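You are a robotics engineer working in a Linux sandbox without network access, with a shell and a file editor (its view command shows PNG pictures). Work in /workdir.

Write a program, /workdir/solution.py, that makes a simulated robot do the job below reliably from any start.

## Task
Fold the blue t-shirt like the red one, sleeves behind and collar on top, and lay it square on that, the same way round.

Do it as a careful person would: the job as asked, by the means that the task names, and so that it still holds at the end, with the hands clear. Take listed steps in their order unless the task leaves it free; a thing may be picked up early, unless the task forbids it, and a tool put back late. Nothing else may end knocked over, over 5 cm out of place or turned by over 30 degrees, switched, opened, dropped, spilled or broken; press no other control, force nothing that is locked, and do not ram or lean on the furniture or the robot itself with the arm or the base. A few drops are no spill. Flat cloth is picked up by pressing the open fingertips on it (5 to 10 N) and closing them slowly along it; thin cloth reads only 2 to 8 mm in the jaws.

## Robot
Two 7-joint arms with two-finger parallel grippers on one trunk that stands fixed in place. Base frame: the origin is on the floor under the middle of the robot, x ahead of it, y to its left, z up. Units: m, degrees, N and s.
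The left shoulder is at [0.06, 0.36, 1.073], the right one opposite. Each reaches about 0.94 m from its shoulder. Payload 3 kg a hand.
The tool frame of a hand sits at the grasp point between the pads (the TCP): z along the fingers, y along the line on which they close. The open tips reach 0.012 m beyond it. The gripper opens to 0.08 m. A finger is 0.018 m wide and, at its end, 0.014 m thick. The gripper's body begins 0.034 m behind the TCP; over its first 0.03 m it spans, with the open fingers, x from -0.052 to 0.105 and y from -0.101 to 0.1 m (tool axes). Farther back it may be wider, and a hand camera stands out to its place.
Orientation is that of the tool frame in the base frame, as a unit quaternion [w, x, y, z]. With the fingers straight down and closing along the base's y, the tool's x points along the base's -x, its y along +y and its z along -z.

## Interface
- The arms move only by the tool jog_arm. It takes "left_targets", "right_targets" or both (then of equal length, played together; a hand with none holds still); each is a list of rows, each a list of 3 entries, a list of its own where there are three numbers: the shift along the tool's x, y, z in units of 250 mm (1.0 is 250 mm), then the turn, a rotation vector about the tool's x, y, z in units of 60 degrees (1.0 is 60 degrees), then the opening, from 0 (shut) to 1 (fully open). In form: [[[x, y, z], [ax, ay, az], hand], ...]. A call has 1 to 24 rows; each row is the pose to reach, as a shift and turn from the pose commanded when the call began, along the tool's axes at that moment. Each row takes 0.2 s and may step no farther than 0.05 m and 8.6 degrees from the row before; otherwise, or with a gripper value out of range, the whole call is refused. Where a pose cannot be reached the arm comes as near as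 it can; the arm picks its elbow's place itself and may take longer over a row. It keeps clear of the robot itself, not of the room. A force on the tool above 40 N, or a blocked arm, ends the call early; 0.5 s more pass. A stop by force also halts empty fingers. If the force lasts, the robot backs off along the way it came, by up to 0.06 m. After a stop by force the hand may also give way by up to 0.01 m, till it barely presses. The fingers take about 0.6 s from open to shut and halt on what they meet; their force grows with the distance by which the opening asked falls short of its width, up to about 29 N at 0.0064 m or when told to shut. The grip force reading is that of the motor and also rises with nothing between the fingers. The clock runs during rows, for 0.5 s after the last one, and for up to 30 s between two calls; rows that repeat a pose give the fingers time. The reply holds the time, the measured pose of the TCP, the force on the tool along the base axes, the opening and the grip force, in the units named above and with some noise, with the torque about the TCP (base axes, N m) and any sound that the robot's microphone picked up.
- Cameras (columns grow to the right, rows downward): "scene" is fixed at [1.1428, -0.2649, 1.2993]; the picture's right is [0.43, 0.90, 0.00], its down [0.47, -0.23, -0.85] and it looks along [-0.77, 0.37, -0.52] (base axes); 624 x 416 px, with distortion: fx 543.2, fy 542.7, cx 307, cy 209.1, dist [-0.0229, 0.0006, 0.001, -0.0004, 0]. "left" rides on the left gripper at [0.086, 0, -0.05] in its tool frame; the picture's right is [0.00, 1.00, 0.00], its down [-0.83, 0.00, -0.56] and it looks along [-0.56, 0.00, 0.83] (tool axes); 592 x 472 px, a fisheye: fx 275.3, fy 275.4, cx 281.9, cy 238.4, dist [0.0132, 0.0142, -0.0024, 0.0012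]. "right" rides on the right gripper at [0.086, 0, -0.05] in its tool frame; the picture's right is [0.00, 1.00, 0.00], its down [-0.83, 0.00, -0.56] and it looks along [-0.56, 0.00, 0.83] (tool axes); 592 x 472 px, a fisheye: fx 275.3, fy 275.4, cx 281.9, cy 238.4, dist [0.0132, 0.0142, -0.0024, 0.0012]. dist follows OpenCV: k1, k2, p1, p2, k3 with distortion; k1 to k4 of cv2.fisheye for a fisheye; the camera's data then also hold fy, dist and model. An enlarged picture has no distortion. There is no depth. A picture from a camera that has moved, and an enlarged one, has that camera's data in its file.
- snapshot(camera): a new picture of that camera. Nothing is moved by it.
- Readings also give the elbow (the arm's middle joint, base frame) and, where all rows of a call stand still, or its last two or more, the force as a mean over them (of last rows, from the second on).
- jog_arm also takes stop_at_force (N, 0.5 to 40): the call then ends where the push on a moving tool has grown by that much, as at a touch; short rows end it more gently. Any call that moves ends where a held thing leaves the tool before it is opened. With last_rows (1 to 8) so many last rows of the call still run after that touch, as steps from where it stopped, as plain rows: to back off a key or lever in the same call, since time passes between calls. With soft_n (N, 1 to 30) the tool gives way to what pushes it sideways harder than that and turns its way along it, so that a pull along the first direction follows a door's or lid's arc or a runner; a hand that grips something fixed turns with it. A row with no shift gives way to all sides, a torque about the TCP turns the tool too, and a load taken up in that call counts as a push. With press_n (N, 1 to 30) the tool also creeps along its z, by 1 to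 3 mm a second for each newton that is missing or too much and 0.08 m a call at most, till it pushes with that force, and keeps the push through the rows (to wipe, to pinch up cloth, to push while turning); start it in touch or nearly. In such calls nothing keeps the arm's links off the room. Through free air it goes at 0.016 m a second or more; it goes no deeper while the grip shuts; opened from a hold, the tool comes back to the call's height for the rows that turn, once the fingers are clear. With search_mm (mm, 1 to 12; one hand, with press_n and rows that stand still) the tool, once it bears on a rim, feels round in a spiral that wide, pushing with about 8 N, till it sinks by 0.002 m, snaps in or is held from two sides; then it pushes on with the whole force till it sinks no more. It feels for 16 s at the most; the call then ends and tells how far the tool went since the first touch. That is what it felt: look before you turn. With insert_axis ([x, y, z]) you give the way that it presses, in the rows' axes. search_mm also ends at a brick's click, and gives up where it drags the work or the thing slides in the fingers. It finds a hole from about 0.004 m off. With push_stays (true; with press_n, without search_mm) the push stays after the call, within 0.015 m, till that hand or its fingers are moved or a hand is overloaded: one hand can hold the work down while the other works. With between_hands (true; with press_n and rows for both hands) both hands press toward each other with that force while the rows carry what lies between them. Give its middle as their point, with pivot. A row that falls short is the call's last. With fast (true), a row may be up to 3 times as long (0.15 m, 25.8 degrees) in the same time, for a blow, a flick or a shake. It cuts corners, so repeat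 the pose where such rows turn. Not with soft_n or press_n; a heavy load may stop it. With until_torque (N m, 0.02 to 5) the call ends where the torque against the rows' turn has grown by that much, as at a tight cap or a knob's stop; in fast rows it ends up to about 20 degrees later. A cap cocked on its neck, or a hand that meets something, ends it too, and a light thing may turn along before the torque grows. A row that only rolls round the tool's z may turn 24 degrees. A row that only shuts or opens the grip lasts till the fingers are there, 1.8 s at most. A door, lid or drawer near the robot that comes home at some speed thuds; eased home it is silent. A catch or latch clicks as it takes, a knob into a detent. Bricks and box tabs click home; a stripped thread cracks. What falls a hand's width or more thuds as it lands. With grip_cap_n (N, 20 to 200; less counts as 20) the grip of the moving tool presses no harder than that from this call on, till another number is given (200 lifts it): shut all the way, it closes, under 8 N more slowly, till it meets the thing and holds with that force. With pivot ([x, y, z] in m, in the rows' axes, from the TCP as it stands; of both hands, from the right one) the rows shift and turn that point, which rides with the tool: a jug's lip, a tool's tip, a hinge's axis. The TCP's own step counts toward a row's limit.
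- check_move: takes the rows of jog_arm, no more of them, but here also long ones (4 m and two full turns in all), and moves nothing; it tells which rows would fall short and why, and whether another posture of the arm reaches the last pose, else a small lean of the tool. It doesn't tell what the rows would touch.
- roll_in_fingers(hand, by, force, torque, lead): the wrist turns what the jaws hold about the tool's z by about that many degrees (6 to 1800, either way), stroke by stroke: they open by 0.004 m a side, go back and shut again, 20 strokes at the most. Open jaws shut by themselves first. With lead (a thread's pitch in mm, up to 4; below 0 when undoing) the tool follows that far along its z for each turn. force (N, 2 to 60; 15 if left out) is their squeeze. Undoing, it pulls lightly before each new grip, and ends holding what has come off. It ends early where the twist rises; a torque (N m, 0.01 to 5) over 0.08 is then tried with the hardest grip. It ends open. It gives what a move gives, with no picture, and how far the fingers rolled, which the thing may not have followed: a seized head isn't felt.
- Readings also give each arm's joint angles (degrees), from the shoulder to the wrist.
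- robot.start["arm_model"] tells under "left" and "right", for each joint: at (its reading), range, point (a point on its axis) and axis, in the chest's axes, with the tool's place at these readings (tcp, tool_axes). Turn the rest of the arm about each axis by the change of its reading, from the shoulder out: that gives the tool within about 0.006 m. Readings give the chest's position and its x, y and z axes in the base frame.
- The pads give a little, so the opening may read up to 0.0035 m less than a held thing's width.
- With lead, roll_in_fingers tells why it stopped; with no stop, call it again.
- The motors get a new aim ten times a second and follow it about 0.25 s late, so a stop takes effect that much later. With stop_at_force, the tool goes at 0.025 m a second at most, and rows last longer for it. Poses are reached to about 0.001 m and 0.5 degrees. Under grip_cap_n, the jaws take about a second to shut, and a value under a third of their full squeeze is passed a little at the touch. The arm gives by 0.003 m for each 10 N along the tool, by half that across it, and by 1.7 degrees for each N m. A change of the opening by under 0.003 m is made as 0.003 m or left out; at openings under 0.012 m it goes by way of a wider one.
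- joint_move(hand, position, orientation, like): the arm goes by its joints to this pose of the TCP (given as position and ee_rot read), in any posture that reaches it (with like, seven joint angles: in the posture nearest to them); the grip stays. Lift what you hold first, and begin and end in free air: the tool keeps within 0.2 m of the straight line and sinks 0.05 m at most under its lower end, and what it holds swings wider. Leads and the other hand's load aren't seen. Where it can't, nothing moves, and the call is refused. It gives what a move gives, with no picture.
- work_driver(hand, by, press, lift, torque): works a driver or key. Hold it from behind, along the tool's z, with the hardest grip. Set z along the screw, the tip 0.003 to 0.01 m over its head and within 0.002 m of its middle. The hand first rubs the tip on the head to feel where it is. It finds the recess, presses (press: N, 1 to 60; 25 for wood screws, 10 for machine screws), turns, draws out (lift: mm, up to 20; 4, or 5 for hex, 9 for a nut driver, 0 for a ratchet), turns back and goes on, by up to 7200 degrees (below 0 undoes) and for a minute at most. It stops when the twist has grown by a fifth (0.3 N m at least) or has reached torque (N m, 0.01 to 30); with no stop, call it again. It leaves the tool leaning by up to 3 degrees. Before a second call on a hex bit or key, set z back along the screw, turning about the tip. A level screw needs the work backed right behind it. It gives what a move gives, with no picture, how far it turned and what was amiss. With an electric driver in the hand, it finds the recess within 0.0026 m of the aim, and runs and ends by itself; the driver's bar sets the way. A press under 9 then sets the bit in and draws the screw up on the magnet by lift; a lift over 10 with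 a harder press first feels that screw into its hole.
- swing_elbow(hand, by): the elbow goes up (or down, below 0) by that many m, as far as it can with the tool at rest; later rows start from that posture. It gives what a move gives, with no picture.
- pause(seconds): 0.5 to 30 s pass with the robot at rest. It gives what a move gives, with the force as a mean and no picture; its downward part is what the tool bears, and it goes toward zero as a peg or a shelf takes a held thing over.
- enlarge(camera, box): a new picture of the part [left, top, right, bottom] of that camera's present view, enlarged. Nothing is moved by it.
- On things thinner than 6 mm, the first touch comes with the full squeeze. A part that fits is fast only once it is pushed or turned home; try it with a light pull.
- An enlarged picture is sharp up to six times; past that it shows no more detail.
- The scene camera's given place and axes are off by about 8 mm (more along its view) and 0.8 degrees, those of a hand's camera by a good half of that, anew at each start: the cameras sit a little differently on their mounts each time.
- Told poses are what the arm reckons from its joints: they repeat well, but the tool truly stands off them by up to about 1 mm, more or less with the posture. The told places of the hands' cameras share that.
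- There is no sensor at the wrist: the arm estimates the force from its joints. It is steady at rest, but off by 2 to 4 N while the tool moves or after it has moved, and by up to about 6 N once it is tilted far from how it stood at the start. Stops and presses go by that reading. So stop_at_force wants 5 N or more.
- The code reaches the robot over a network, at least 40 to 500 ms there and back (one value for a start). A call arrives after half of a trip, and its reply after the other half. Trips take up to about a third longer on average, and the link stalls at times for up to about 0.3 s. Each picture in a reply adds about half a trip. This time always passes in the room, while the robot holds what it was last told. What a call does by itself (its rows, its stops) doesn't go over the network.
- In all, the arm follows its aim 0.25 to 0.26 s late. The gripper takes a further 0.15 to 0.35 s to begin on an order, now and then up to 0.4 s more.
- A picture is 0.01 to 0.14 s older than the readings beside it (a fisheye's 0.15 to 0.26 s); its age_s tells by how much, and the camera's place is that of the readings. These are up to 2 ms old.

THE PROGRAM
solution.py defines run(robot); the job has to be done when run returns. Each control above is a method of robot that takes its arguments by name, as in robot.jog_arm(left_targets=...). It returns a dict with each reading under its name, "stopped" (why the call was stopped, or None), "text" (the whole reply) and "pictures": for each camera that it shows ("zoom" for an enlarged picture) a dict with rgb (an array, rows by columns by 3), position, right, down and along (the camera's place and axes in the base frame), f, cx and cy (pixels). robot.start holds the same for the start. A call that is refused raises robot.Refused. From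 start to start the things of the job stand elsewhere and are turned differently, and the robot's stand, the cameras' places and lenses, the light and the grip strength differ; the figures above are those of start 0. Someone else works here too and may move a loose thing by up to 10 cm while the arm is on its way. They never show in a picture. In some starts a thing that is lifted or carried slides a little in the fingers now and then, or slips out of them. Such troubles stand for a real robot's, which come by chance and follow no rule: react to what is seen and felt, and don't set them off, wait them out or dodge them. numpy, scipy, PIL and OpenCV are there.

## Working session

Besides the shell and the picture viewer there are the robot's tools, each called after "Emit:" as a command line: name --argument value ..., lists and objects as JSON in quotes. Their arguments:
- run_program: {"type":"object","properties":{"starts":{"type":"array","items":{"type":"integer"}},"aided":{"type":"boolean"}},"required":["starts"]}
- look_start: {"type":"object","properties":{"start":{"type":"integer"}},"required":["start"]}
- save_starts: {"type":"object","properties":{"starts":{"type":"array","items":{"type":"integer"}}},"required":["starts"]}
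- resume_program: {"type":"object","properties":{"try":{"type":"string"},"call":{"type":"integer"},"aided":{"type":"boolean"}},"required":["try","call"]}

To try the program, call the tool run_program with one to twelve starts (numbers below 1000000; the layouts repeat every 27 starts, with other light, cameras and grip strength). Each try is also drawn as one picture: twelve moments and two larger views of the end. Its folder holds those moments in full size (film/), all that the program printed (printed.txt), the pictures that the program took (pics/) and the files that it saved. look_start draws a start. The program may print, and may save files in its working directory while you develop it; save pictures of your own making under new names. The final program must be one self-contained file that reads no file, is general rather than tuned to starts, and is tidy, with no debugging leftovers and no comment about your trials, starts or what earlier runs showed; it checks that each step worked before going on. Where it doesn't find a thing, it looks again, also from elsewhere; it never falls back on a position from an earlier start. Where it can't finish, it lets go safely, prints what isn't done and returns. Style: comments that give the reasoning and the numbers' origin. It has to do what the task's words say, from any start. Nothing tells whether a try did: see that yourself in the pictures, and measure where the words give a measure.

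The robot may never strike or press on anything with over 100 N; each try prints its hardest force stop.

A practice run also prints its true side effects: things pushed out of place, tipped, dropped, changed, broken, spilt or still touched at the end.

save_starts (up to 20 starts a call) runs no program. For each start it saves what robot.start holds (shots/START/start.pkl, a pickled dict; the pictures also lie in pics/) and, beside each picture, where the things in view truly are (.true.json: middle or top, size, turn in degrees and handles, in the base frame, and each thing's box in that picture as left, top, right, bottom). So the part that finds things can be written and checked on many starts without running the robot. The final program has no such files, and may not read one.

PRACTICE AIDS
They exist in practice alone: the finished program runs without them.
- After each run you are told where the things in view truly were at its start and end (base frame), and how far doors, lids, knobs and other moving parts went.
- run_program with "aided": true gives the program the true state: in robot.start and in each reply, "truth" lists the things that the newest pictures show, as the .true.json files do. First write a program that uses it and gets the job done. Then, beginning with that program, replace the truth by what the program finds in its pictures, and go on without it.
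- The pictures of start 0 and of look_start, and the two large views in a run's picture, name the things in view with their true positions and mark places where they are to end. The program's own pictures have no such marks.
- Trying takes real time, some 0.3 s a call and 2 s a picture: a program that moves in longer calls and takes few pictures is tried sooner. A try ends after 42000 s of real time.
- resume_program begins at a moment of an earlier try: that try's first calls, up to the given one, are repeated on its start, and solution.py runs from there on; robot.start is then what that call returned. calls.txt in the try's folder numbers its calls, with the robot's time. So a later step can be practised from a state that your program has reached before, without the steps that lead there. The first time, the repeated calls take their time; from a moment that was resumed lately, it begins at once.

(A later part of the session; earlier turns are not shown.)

Emit:
run_program --starts '[1053,1055,1056,1057,1059,1061,1062,1063,1066,1069,1071,1073]'

```text
start 1053: the program ran to its end; ended at 293 s after 143 calls; force stops 0; side effects: none; picture: runs/048_start1053/film.png
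truly, at the start (base frame, m): blue t-shirt middle [0.666, -0.018, 0.752], its own corners (two of the hem, then the upper outer ends) [[0.659, -0.073, 0.733], [0.663, -0.012, 0.732], [0.736, -0.023, 0.731], [0.545, 0.006, 0.732]], the middle of its top edge [0.661, 0.039, 0.732], 22% lying open; folded red t-shirt middle [0.528, 0.227, 0.761], turned -61.0 degrees; folded white t-shirt middle [0.534, 0.229, 0.74], turned -62.0 degrees
truly, at the end (base frame, m): blue t-shirt middle [0.523, 0.22, 0.786], its own corners (two of the hem, then the upper outer ends) [[0.583, 0.268, 0.773], [0.613, 0.241, 0.773], [0.533, 0.256, 0.772], [0.566, 0.195, 0.786]], the middle of its top edge [0.622, 0.28, 0.773], 28% lying open; folded red t-shirt middle [0.528, 0.227, 0.761], turned -61.0 degrees; folded white t-shirt middle [0.533, 0.229, 0.74], turned -62.0 degrees
The parcel is off by 0.009 at its edges, 0.005 in size and 0.005 at the collar; it sticks out by 0.005 and fills 91% of its rectangle.
The blue shirt lies folded on the red one.

start 1055: the program ran to its end; ended at 306 s after 138 calls; force stops 0; side effects: none; picture: runs/048_start1055/film.png
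truly, at the start (base frame, m): blue t-shirt middle [0.701, -0.114, 0.752], its own corners (two of the hem, then the upper outer ends) [[0.672, -0.162, 0.733], [0.701, -0.107, 0.732], [0.763, -0.147, 0.731], [0.6, -0.044, 0.732]], the middle of its top edge [0.719, -0.06, 0.732], 22% lying open; folded red t-shirt middle [0.499, 0.156, 0.761], turned -53.0 degrees; folded white t-shirt middle [0.508, 0.156, 0.74], turned -54.0 degrees
truly, at the end (base frame, m): blue t-shirt middle [0.495, 0.152, 0.785], its own corners (two of the hem, then the upper outer ends) [[0.553, 0.215, 0.773], [0.581, 0.19, 0.773], [0.502, 0.185, 0.773], [0.549, 0.143, 0.784]], the middle of its top edge [0.586, 0.225, 0.773], 28% lying open; folded red t-shirt middle [0.499, 0.156, 0.761], turned -53.0 degrees; folded white t-shirt middle [0.508, 0.156, 0.74], turned -54.0 degrees
The parcel is off by 0.006 at its edges, 0.006 in size and 0.003 at the collar; it sticks out by 0.002 and fills 92% of its rectangle.
The blue shirt lies folded on the red one.

start 1056: the program ran to its end; ended at 749 s after 474 calls; force stops 1, the hardest at 41 N; side effects: none; picture: runs/048_start1056/film.png
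truly, at the start (base frame, m): blue t-shirt middle [0.634, -0.046, 0.752], its own corners (two of the hem, then the upper outer ends) [[0.633, -0.102, 0.733], [0.631, -0.04, 0.732], [0.704, -0.044, 0.731], [0.512, -0.035, 0.732]], the middle of its top edge [0.623, 0.011, 0.732], 22% lying open; folded red t-shirt middle [0.5, 0.188, 0.761], turned -58.0 degrees; folded white t-shirt middle [0.507, 0.189, 0.74], turned -59.0 degrees
truly, at the end (base frame, m): blue t-shirt middle [0.494, 0.181, 0.783], its own corners (two of the hem, then the upper outer ends) [[0.563, 0.265, 0.773], [0.568, 0.211, 0.773], [0.507, 0.212, 0.772], [0.54, 0.161, 0.787]], the middle of its top edge [0.59, 0.246, 0.773], 28% lying open; folded red t-shirt middle [0.5, 0.188, 0.761], turned -58.0 degrees; folded white t-shirt middle [0.507, 0.189, 0.74], turned -59.0 degrees
truly, parts that move: lotto drum crank turns from 0 (shut) to 360 (open) degrees: -0 at the start, -0 to -0 on the way, -0 at the end
Mishap in the step "stack": the doubled shirt is askew (0.249 long, collar 0.001 off its middle).
Mishap in the step "halve": the spread shirt does not lie flat.
The parcel is off by 0.003 at its edges, 0.003 in size and 0.000 at the collar; it sticks out by 0.002 and fills 93% of its rectangle.
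The blue shirt lies folded on the red one.

start 1057: the program ran to its end; ended at 299 s after 145 calls; force stops 0; side effects: none; picture: runs/048_start1057/film.png
truly, at the start (base frame, m): blue t-shirt middle [0.556, 0.009, 0.752], its own corners (two of the hem, then the upper outer ends) [[0.535, -0.042, 0.733], [0.555, 0.016, 0.732], [0.622, -0.014, 0.731], [0.445, 0.063, 0.732]], the middle of its top edge [0.565, 0.066, 0.732], 22% lying open; folded red t-shirt middle [0.47, 0.283, 0.761], turned -15.0 degrees; folded white t-shirt middle [0.473, 0.286, 0.74], turned -16.0 degrees
truly, at the end (base frame, m): blue t-shirt middle [0.467, 0.274, 0.785], its own corners (two of the hem, then the upper outer ends) [[0.474, 0.371, 0.773], [0.491, 0.353, 0.773], [0.461, 0.298, 0.773], [0.516, 0.291, 0.783]], the middle of its top edge [0.497, 0.383, 0.774], 27% lying open; folded red t-shirt middle [0.47, 0.283, 0.761], turned -15.0 degrees; folded white t-shirt middle [0.473, 0.286, 0.74], turned -16.0 degrees
The parcel is off by 0.007 at its edges, 0.006 in size and 0.009 at the collar; it sticks out by 0.004 and fills 91% of its rectangle.
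The blue shirt lies folded on the red one.

start 1059: the program ran to its end; ended at 1249 s after 695 calls; force stops 0; side effects: none; picture: runs/048_start1059/film.png
truly, at the start (base frame, m): blue t-shirt middle [0.699, -0.142, 0.752], its own corners (two of the hem, then the upper outer ends) [[0.68, -0.194, 0.733], [0.697, -0.135, 0.732], [0.766, -0.161, 0.731], [0.585, -0.093, 0.731]], the middle of its top edge [0.705, -0.084, 0.732], 22% lying open; folded red t-shirt middle [0.498, 0.1, 0.761], turned -65.0 degrees; folded white t-shirt middle [0.501, 0.103, 0.74], turned -67.0 degrees
truly, at the end (base frame, m): blue t-shirt middle [0.492, 0.096, 0.786], its own corners (two of the hem, then the upper outer ends) [[0.561, 0.144, 0.777], [0.56, 0.137, 0.773], [0.512, 0.11, 0.772], [0.541, 0.065, 0.784]], the middle of its top edge [0.597, 0.141, 0.773], 26% lying open; folded red t-shirt middle [0.498, 0.1, 0.761], turned -65.0 degrees; folded white t-shirt middle [0.501, 0.103, 0.74], turned -66.0 degrees
truly, parts that move: lotto drum crank turns from 0 (shut) to 360 (open) degrees: -0 at the start, -0 to -0 on the way, -0 at the end
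Mishap in the step "halve": the spread shirt does not lie flat.
Mishap in the step "halve": an edge of the shirt is missing.
Mishap in the step "halve": the spread shirt does not lie flat.
Mishap in the step "halve": an edge of the shirt is missing.
Mishap in the step "halve": the spread shirt does not lie flat.
The parcel is off by 0.010 at its edges, 0.015 in size and 0.008 at the collar; it sticks out by 0.005 and fills 92% of its rectangle.
The blue shirt lies folded on the red one.

start 1061: the program ran to its end; ended at 324 s after 142 calls; force stops 0; side effects: none; picture: runs/048_start1061/film.png
truly, at the start (base frame, m): blue t-shirt middle [0.661, 0.014, 0.752], its own corners (two of the hem, then the upper outer ends) [[0.662, -0.041, 0.733], [0.657, 0.021, 0.732], [0.73, 0.02, 0.731], [0.538, 0.02, 0.732]], the middle of its top edge [0.647, 0.071, 0.732], 22% lying open; folded red t-shirt middle [0.512, 0.266, 0.761], turned -65.0 degrees; folded white t-shirt middle [0.516, 0.269, 0.74], turned -66.0 degrees
truly, at the end (base frame, m): blue t-shirt middle [0.504, 0.259, 0.785], its own corners (two of the hem, then the upper outer ends) [[0.571, 0.312, 0.775], [0.567, 0.295, 0.773], [0.529, 0.277, 0.773], [0.551, 0.239, 0.786]], the middle of its top edge [0.61, 0.31, 0.773], 28% lying open; folded red t-shirt middle [0.512, 0.266, 0.761], turned -65.0 degrees; folded white t-shirt middle [0.516, 0.269, 0.74], turned -66.0 degrees
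The parcel is off by 0.006 at its edges, 0.008 in size and 0.004 at the collar; it sticks out by 0.004 and fills 91% of its rectangle.
The blue shirt lies folded on the red one.

start 1062: the program ran to its end; ended at 293 s after 166 calls; force stops 0; side effects: none; picture: runs/048_start1062/film.png
truly, at the start (base frame, m): blue t-shirt middle [0.592, -0.077, 0.752], its own corners (two of the hem, then the upper outer ends) [[0.56, -0.122, 0.733], [0.593, -0.07, 0.732], [0.651, -0.115, 0.731], [0.497, 0.001, 0.732]], the middle of its top edge [0.615, -0.024, 0.732], 22% lying open; folded red t-shirt middle [0.409, 0.202, 0.761], turned -34.0 degrees; folded white t-shirt middle [0.409, 0.213, 0.74], turned -35.0 degrees
truly, at the end (base frame, m): blue t-shirt middle [0.407, 0.197, 0.785], its own corners (two of the hem, then the upper outer ends) [[0.432, 0.274, 0.773], [0.47, 0.263, 0.773], [0.403, 0.23, 0.773], [0.457, 0.194, 0.782]], the middle of its top edge [0.47, 0.293, 0.773], 27% lying open; folded red t-shirt middle [0.409, 0.202, 0.761], turned -34.0 degrees; folded white t-shirt middle [0.409, 0.213, 0.74], turned -35.0 degrees
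truly, parts that move: lotto drum crank turns from 0 (shut) to 360 (open) degrees: -0 at the start, -0 to -0 on the way, -0 at the end
The parcel is off by 0.007 at its edges, 0.011 in size and 0.005 at the collar; it sticks out by 0.003 and fills 94% of its rectangle.
The blue shirt lies folded on the red one.

start 1063: the program ran to its end; ended at 273 s after 142 calls; force stops 0; side effects: none; picture: runs/048_start1063/film.png
truly, at the start (base frame, m): blue t-shirt middle [0.634, -0.008, 0.752], its own corners (two of the hem, then the upper outer ends) [[0.609, -0.058, 0.733], [0.634, -0.001, 0.732], [0.698, -0.036, 0.731], [0.528, 0.054, 0.732]], the middle of its top edge [0.648, 0.048, 0.732], 22% lying open; folded red t-shirt middle [0.473, 0.329, 0.761], turned -49.0 degrees; folded white t-shirt middle [0.479, 0.331, 0.74], turned -50.0 degrees
truly, at the end (base frame, m): blue t-shirt middle [0.465, 0.33, 0.785], its own corners (two of the hem, then the upper outer ends) [[0.523, 0.392, 0.773], [0.557, 0.372, 0.773], [0.457, 0.377, 0.785], [0.492, 0.314, 0.773]], the middle of its top edge [0.552, 0.412, 0.783], 27% lying open; folded red t-shirt middle [0.473, 0.329, 0.761], turned -49.0 degrees; folded white t-shirt middle [0.479, 0.331, 0.74], turned -50.0 degrees
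The parcel is off by 0.009 at its edges, 0.009 in size and 0.000 at the collar; it sticks out by 0.006 and fills 90% of its rectangle.
The blue shirt lies folded on the red one.

start 1066: the program ran to its end; ended at 254 s after 135 calls; force stops 0; side effects: none; picture: runs/048_start1066/film.png
truly, at the start (base frame, m): blue t-shirt middle [0.683, 0.032, 0.752], its own corners (two of the hem, then the upper outer ends) [[0.669, -0.021, 0.733], [0.681, 0.039, 0.732], [0.752, 0.019, 0.731], [0.566, 0.071, 0.732]], the middle of its top edge [0.685, 0.09, 0.732], 22% lying open; folded red t-shirt middle [0.468, 0.246, 0.761], turned -36.0 degrees; folded white t-shirt middle [0.468, 0.257, 0.74], turned -37.0 degrees
truly, at the end (base frame, m): blue t-shirt middle [0.462, 0.241, 0.785], its own corners (two of the hem, then the upper outer ends) [[0.499, 0.323, 0.773], [0.507, 0.309, 0.773], [0.472, 0.274, 0.773], [0.515, 0.241, 0.785]], the middle of its top edge [0.525, 0.335, 0.773], 27% lying open; folded red t-shirt middle [0.468, 0.246, 0.761], turned -36.0 degrees; folded white t-shirt middle [0.468, 0.257, 0.74], turned -37.0 degrees
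The parcel is off by 0.008 at its edges, 0.007 in size and 0.002 at the collar; it sticks out by 0.004 and fills 92% of its rectangle.
The blue shirt lies folded on the red one.

start 1069: the program ran to its end; ended at 270 s after 139 calls; force stops 0; side effects: none; picture: runs/048_start1069/film.png
truly, at the start (base frame, m): blue t-shirt middle [0.645, -0.087, 0.752], its own corners (two of the hem, then the upper outer ends) [[0.615, -0.134, 0.733], [0.645, -0.08, 0.732], [0.706, -0.121, 0.731], [0.546, -0.014, 0.731]], the middle of its top edge [0.664, -0.033, 0.732], 22% lying open; folded red t-shirt middle [0.496, 0.188, 0.761], turned -42.0 degrees; folded white t-shirt middle [0.501, 0.197, 0.74], turned -43.0 degrees
truly, at the end (base frame, m): blue t-shirt middle [0.491, 0.181, 0.785], its own corners (two of the hem, then the upper outer ends) [[0.532, 0.273, 0.773], [0.551, 0.244, 0.773], [0.495, 0.204, 0.773], [0.542, 0.173, 0.787]], the middle of its top edge [0.563, 0.265, 0.774], 27% lying open; folded red t-shirt middle [0.496, 0.188, 0.761], turned -42.0 degrees; folded white t-shirt middle [0.5, 0.197, 0.74], turned -43.0 degrees
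truly, parts that move: lotto drum crank turns from 0 (shut) to 360 (open) degrees: -0 at the start, -0 to -0 on the way, -0 at the end
The parcel is off by 0.005 at its edges, 0.007 in size and 0.007 at the collar; it sticks out by 0.002 and fills 93% of its rectangle.
The blue shirt lies folded on the red one.

start 1071: the program ran to its end; ended at 267 s after 138 calls; force stops 0; side effects: none; picture: runs/048_start1071/film.png
truly, at the start (base frame, m): blue t-shirt middle [0.683, -0.067, 0.752], its own corners (two of the hem, then the upper outer ends) [[0.68, -0.122, 0.733], [0.68, -0.061, 0.732], [0.753, -0.067, 0.731], [0.561, -0.053, 0.732]], the middle of its top edge [0.673, -0.01, 0.732], 22% lying open; folded red t-shirt middle [0.482, 0.248, 0.761], turned -42.0 degrees; folded white t-shirt middle [0.486, 0.256, 0.74], turned -44.0 degrees
truly, at the end (base frame, m): blue t-shirt middle [0.475, 0.24, 0.786], its own corners (two of the hem, then the upper outer ends) [[0.517, 0.315, 0.773], [0.525, 0.299, 0.773], [0.479, 0.266, 0.773], [0.53, 0.236, 0.787]], the middle of its top edge [0.552, 0.326, 0.773], 26% lying open; folded red t-shirt middle [0.481, 0.248, 0.761], turned -43.0 degrees; folded white t-shirt middle [0.486, 0.256, 0.74], turned -43.0 degrees
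The parcel is off by 0.008 at its edges, 0.010 in size and 0.005 at the collar; it sticks out by 0.003 and fills 93% of its rectangle.
The blue shirt lies folded on the red one.

start 1073: the program ran to its end; ended at 248 s after 139 calls; force stops 0; side effects: none; picture: runs/048_start1073/film.png
truly, at the start (base frame, m): blue t-shirt middle [0.658, 0.077, 0.752], its own corners (two of the hem, then the upper outer ends) [[0.619, 0.037, 0.733], [0.66, 0.083, 0.732], [0.71, 0.03, 0.731], [0.577, 0.169, 0.732]], the middle of its top edge [0.689, 0.125, 0.732], 22% lying open; folded red t-shirt middle [0.516, 0.403, 0.761], turned -54.0 degrees; folded white t-shirt middle [0.525, 0.403, 0.74], turned -55.0 degrees
truly, at the end (base frame, m): blue t-shirt middle [0.508, 0.398, 0.788], its own corners (two of the hem, then the upper outer ends) [[0.572, 0.43, 0.773], [0.622, 0.424, 0.773], [0.516, 0.45, 0.786], [0.523, 0.392, 0.773]], the middle of its top edge [0.591, 0.469, 0.774], 26% lying open; folded red t-shirt middle [0.516, 0.403, 0.761], turned -54.0 degrees; folded white t-shirt middle [0.525, 0.403, 0.74], turned -55.0 degrees
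The parcel is off by 0.008 at its edges, 0.005 in size and 0.005 at the collar; it sticks out by 0.006 and fills 89% of its rectangle.
The blue shirt lies folded on the red one.
```

```bash
cd /workdir && cat t55.py && python3 t55.py 048 && ls runs/048_start1059/pics | wc -l
```

```text
"""rectified check pictures of an unaided run, with slopes"""
from dev import *
import sys,io,contextlib
ims=[]
for d in sorted(glob.glob(f'runs/{sys.argv[1]}_*')):
    k=int(d.split('start')[1]); C=[l.split() for l in open(d+'/calls.txt')]
    pics=sorted(glob.glob(d+'/pics/*.png'),key=lambda f:(int(os.path.basename(f).split('_')[0]),f)); snaps=[i for i,c in enumerate(C) if c[3]=='snapshot']; off=len(pics)-len(snaps)
    cal=[pics[n+off+j] for n,i in enumerate(snaps) if C[i-1][3]=='pause' and i+1<len(C) and C[i+1][3]=='snapshot' for j in(0,1)][:10]
    looks=[pics[n+off] for n,i in enumerate(snaps) if C[i-1][3]=='pause' and (i+1>=len(C) or C[i+1][3]!='snapshot')]
    M={h:F.mount_error([load(f) for f in cal if h in os.path.basename(f)]) for h in F.HANDS}
    L=lambda f:F.remounted(load(f),M['left' if 'left' in os.path.basename(f) else 'right'])
    red=truth(k)[1]; c=np.array(red['centre'][:2]); ang=red['yaw']+90
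    for a in sys.argv[2:]:
        v=[float(x) for x in a.split(',')]
        if int(v[0])==k: c=np.array(v[1:3]); ang=v[3]+90
    pile=F.Slab(F.Frame(c,ang),np.array([0.229,0.189])/2,0.7665)
    view=F.TopView(L(looks[-1]),pile.frame,pile.top+0.02,0.2); blob,o,disc=F.shirt_shape(view); r=pile.frame.local(o)
    try:
        neck=F.collar_on_top(view,blob,pile.frame,pile.half[0]-0.07); disc=pile.frame.local(disc); fs=F.edge_line(o,pile.frame.moved(0,0,90),1,-0.06,0.06)[1]
        mr=cv2.minAreaRect(r.astype('f4'))[1]
        print(k,k%27,'edges',(1e3*np.r_[r.min(0)+pile.half,r.max(0)-pile.half]).round(),'size',(1e3*(np.ptp(r,axis=0)-2*pile.half)).round(),'neck',round(1e3*neck[1]),'axis',round(np.degrees((neck[1]-disc[1])/0.104),1),'fold',round(np.degrees(fs),1),'fill',round(view.area(blob)/mr[0]/mr[1],2))
    except Exception as e: print(k,e)
    ims.append(show(view,[(rect(pile),(0,255,255))],text=str(k)))
mont.mont(ims,'tmp/a.jpg',4,400,400)
1053 0 edges [-2. -6.  2. -3.] size [4. 3.] neck 0 axis 2.2 fold 1.1 fill 0.91
1055 2 edges [-2.  6.  1. -0.] size [ 3. -6.] neck 0 axis 1.5 fold 0.6 fill 0.93
1056 3 edges [-2.  1. -1. -1.] size [ 1. -2.] neck 1 axis 2.9 fold 0.0 fill 0.94
1057 4 edges [-8.  9. -3. -1.] size [  5. -10.] neck -3 axis -0.7 fold -4.8 fill 0.93
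1059 6 edges [-2. 12.  3. -6.] size [  5. -18.] neck -5 axis 0.6 fold -3.6 fill 0.93
1061 8 edges [-5.  4. -2. -2.] size [ 3. -6.] neck -1 axis 2.9 fold -2.0 fill 0.91
1062 9 edges [-0.  8.  4. -3.] size [  4. -11.] neck 0 axis 2.5 fold 1.2 fill 0.94
1063 10 edges [-4.  4.  8.  6.] size [12.  2.] neck 7 axis 3.0 fold 7.2 fill 0.91
1066 13 edges [-3.  9. -1.  2.] size [ 2. -7.] neck 4 axis 3.9 fold -1.0 fill 0.92
1069 16 edges [-3.  7. -4. -1.] size [-1. -8.] neck -3 axis 0.6 fold -2.9 fill 0.92
1071 18 edges [-2.  8. -2. -2.] size [  0. -10.] neck -1 axis 1.6 fold -0.0 fill 0.93
1073 20 edges [-10.   3.  -0.  -1.] size [10. -4.] neck 7 axis 1.9 fold 6.8 fill 0.9
396
```

View /workdir/tmp/a.jpg

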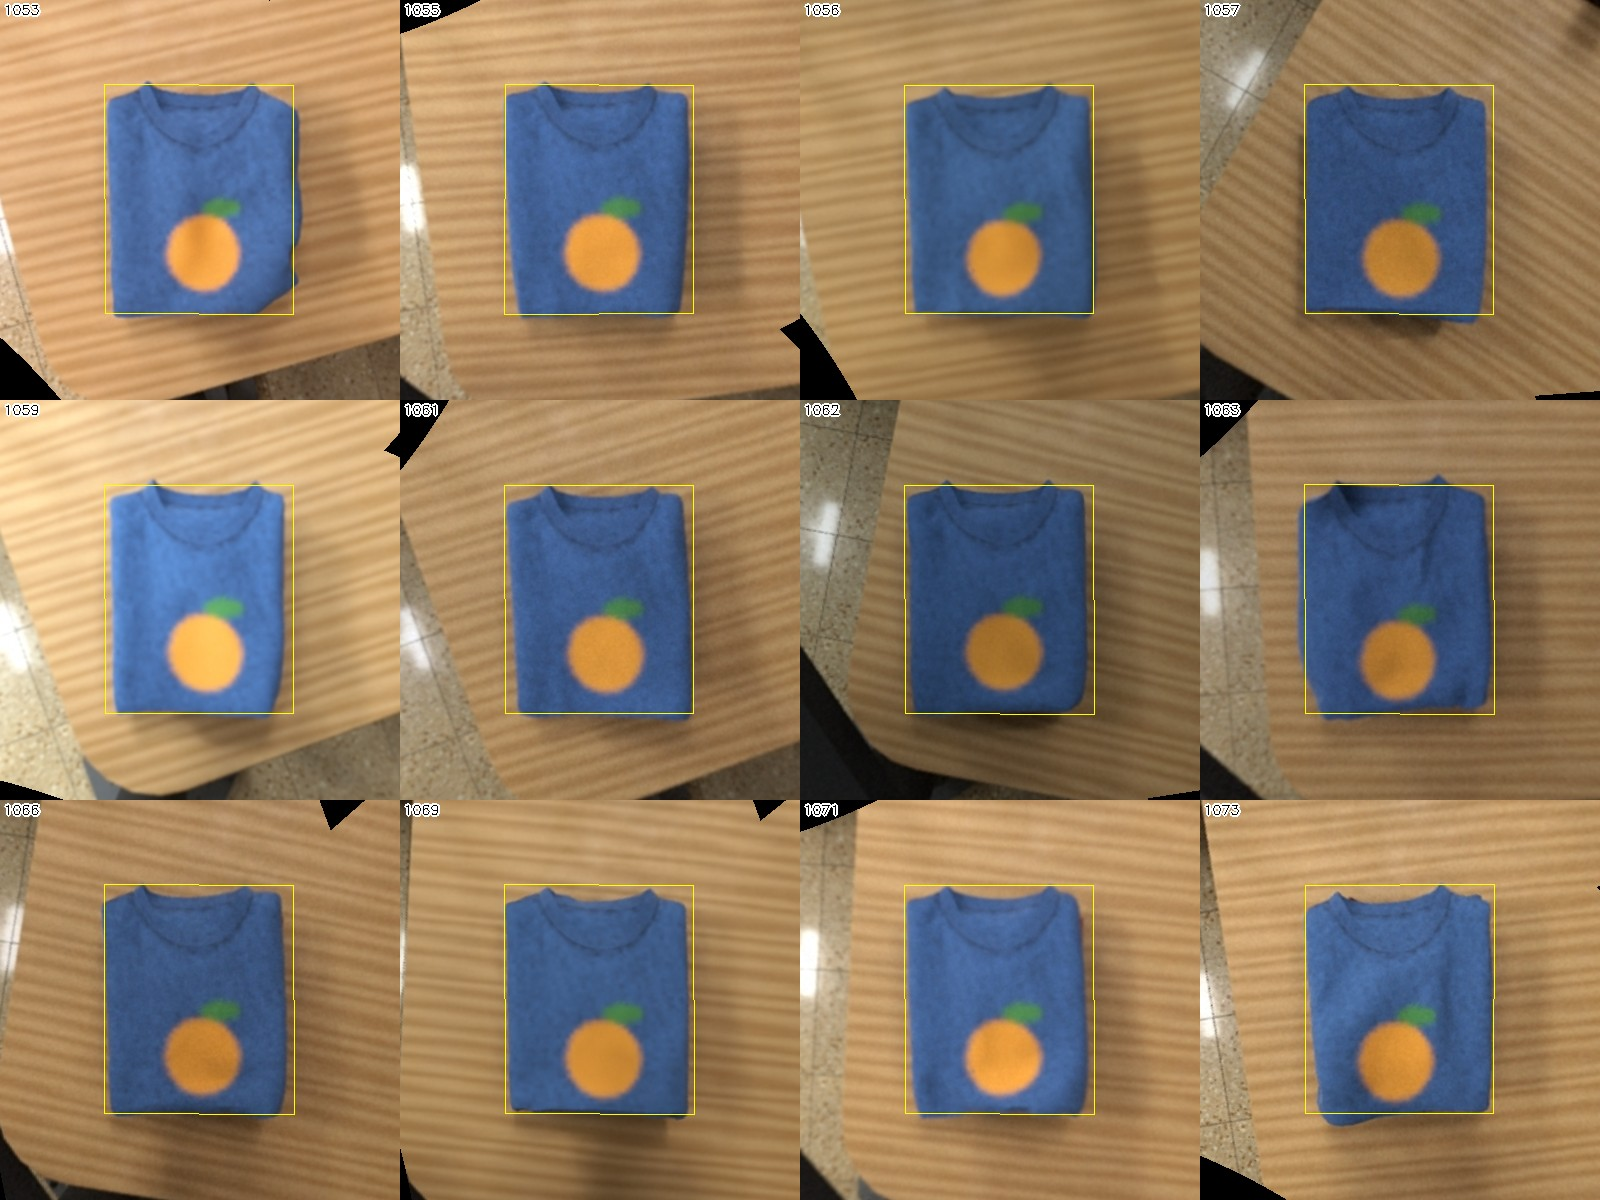

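View /workdir/runs/048_start1059/film.png

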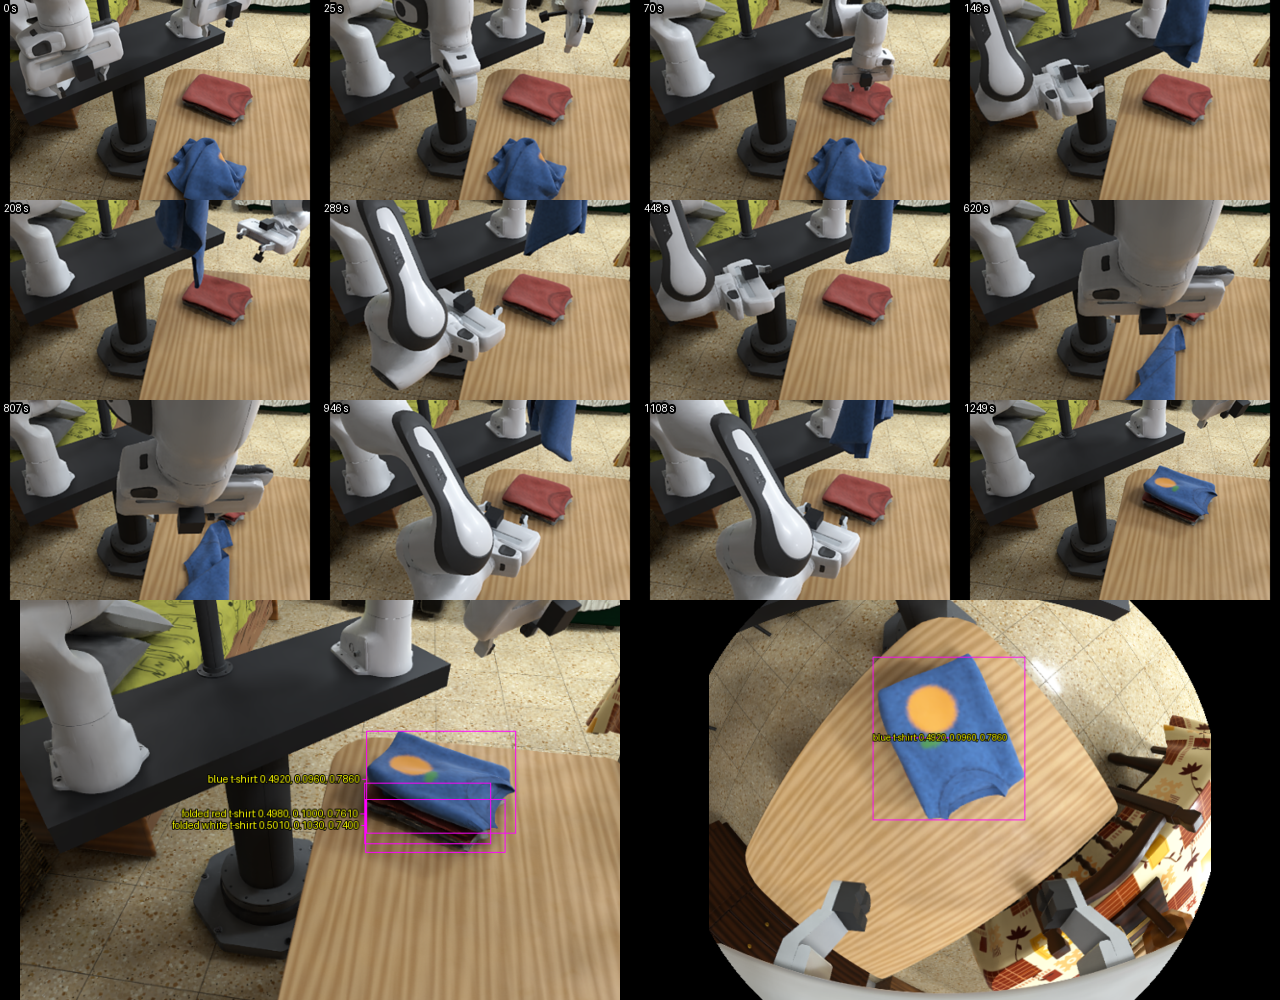

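```bash
cd /workdir && cmp solution.py good_047.py && echo unchanged && python3 t55.py 047 && for d in runs/047_* runs/048_*; do echo "$d $(grep -c Mishap $d/printed.txt)"; done | awk '$2>0' && grep -nE "open\(|imread|imwrite|pickle|truth|np\.load" solution.py; echo checked
```

```text
unchanged
1000 1 edges [-6.  6. -4. -1.] size [ 2. -7.] neck -2 axis 1.8 fold -2.9 fill 0.91
1004 5 edges [-7. -3. -0. -3.] size [7. 0.] neck -6 axis -1.7 fold -2.0 fill 0.92
1006 7 edges [ -3. -20.   8.   3.] size [11. 23.] neck -20 axis -10.5 fold -11.6 fill 0.92
1010 11 edges [-10.  10.  -4.   1.] size [ 6. -9.] neck 3 axis 3.2 fold -0.3 fill 0.93
1011 12 edges [-7. -0. -2.  2.] size [5. 2.] neck 3 axis 3.9 fold 0.3 fill 0.93
1013 14 edges [-12.   3.  -2.  -3.] size [10. -6.] neck -4 axis -0.5 fold -6.3 fill 0.92
1014 15 edges [ 4. -6.  1. -2.] size [-3.  4.] neck 0 axis 1.4 fold -0.0 fill 0.92
1016 17 edges [-4. -1. -3. -3.] size [ 1. -2.] neck -5 axis -0.4 fold -3.6 fill 0.92
1018 19 edges [-3. -2. -1. -8.] size [ 2. -6.] neck -11 axis -1.3 fold -7.2 fill 0.89
1020 21 edges [  5. -14.   4.  -1.] size [-1. 13.] neck 5 axis 4.6 fold -1.8 fill 0.89
1022 23 edges [ 2.  4.  2. -2.] size [ 0. -6.] neck -3 axis 0.4 fold -0.6 fill 0.94
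1025 26 edges [-4.  3. -1. -1.] size [ 3. -4.] neck -3 axis 0.4 fold -0.7 fill 0.93
runs/047_start1004 3
runs/047_start1013 2
runs/047_start1020 3
runs/048_start1056 2
runs/048_start1059 5
checked
```

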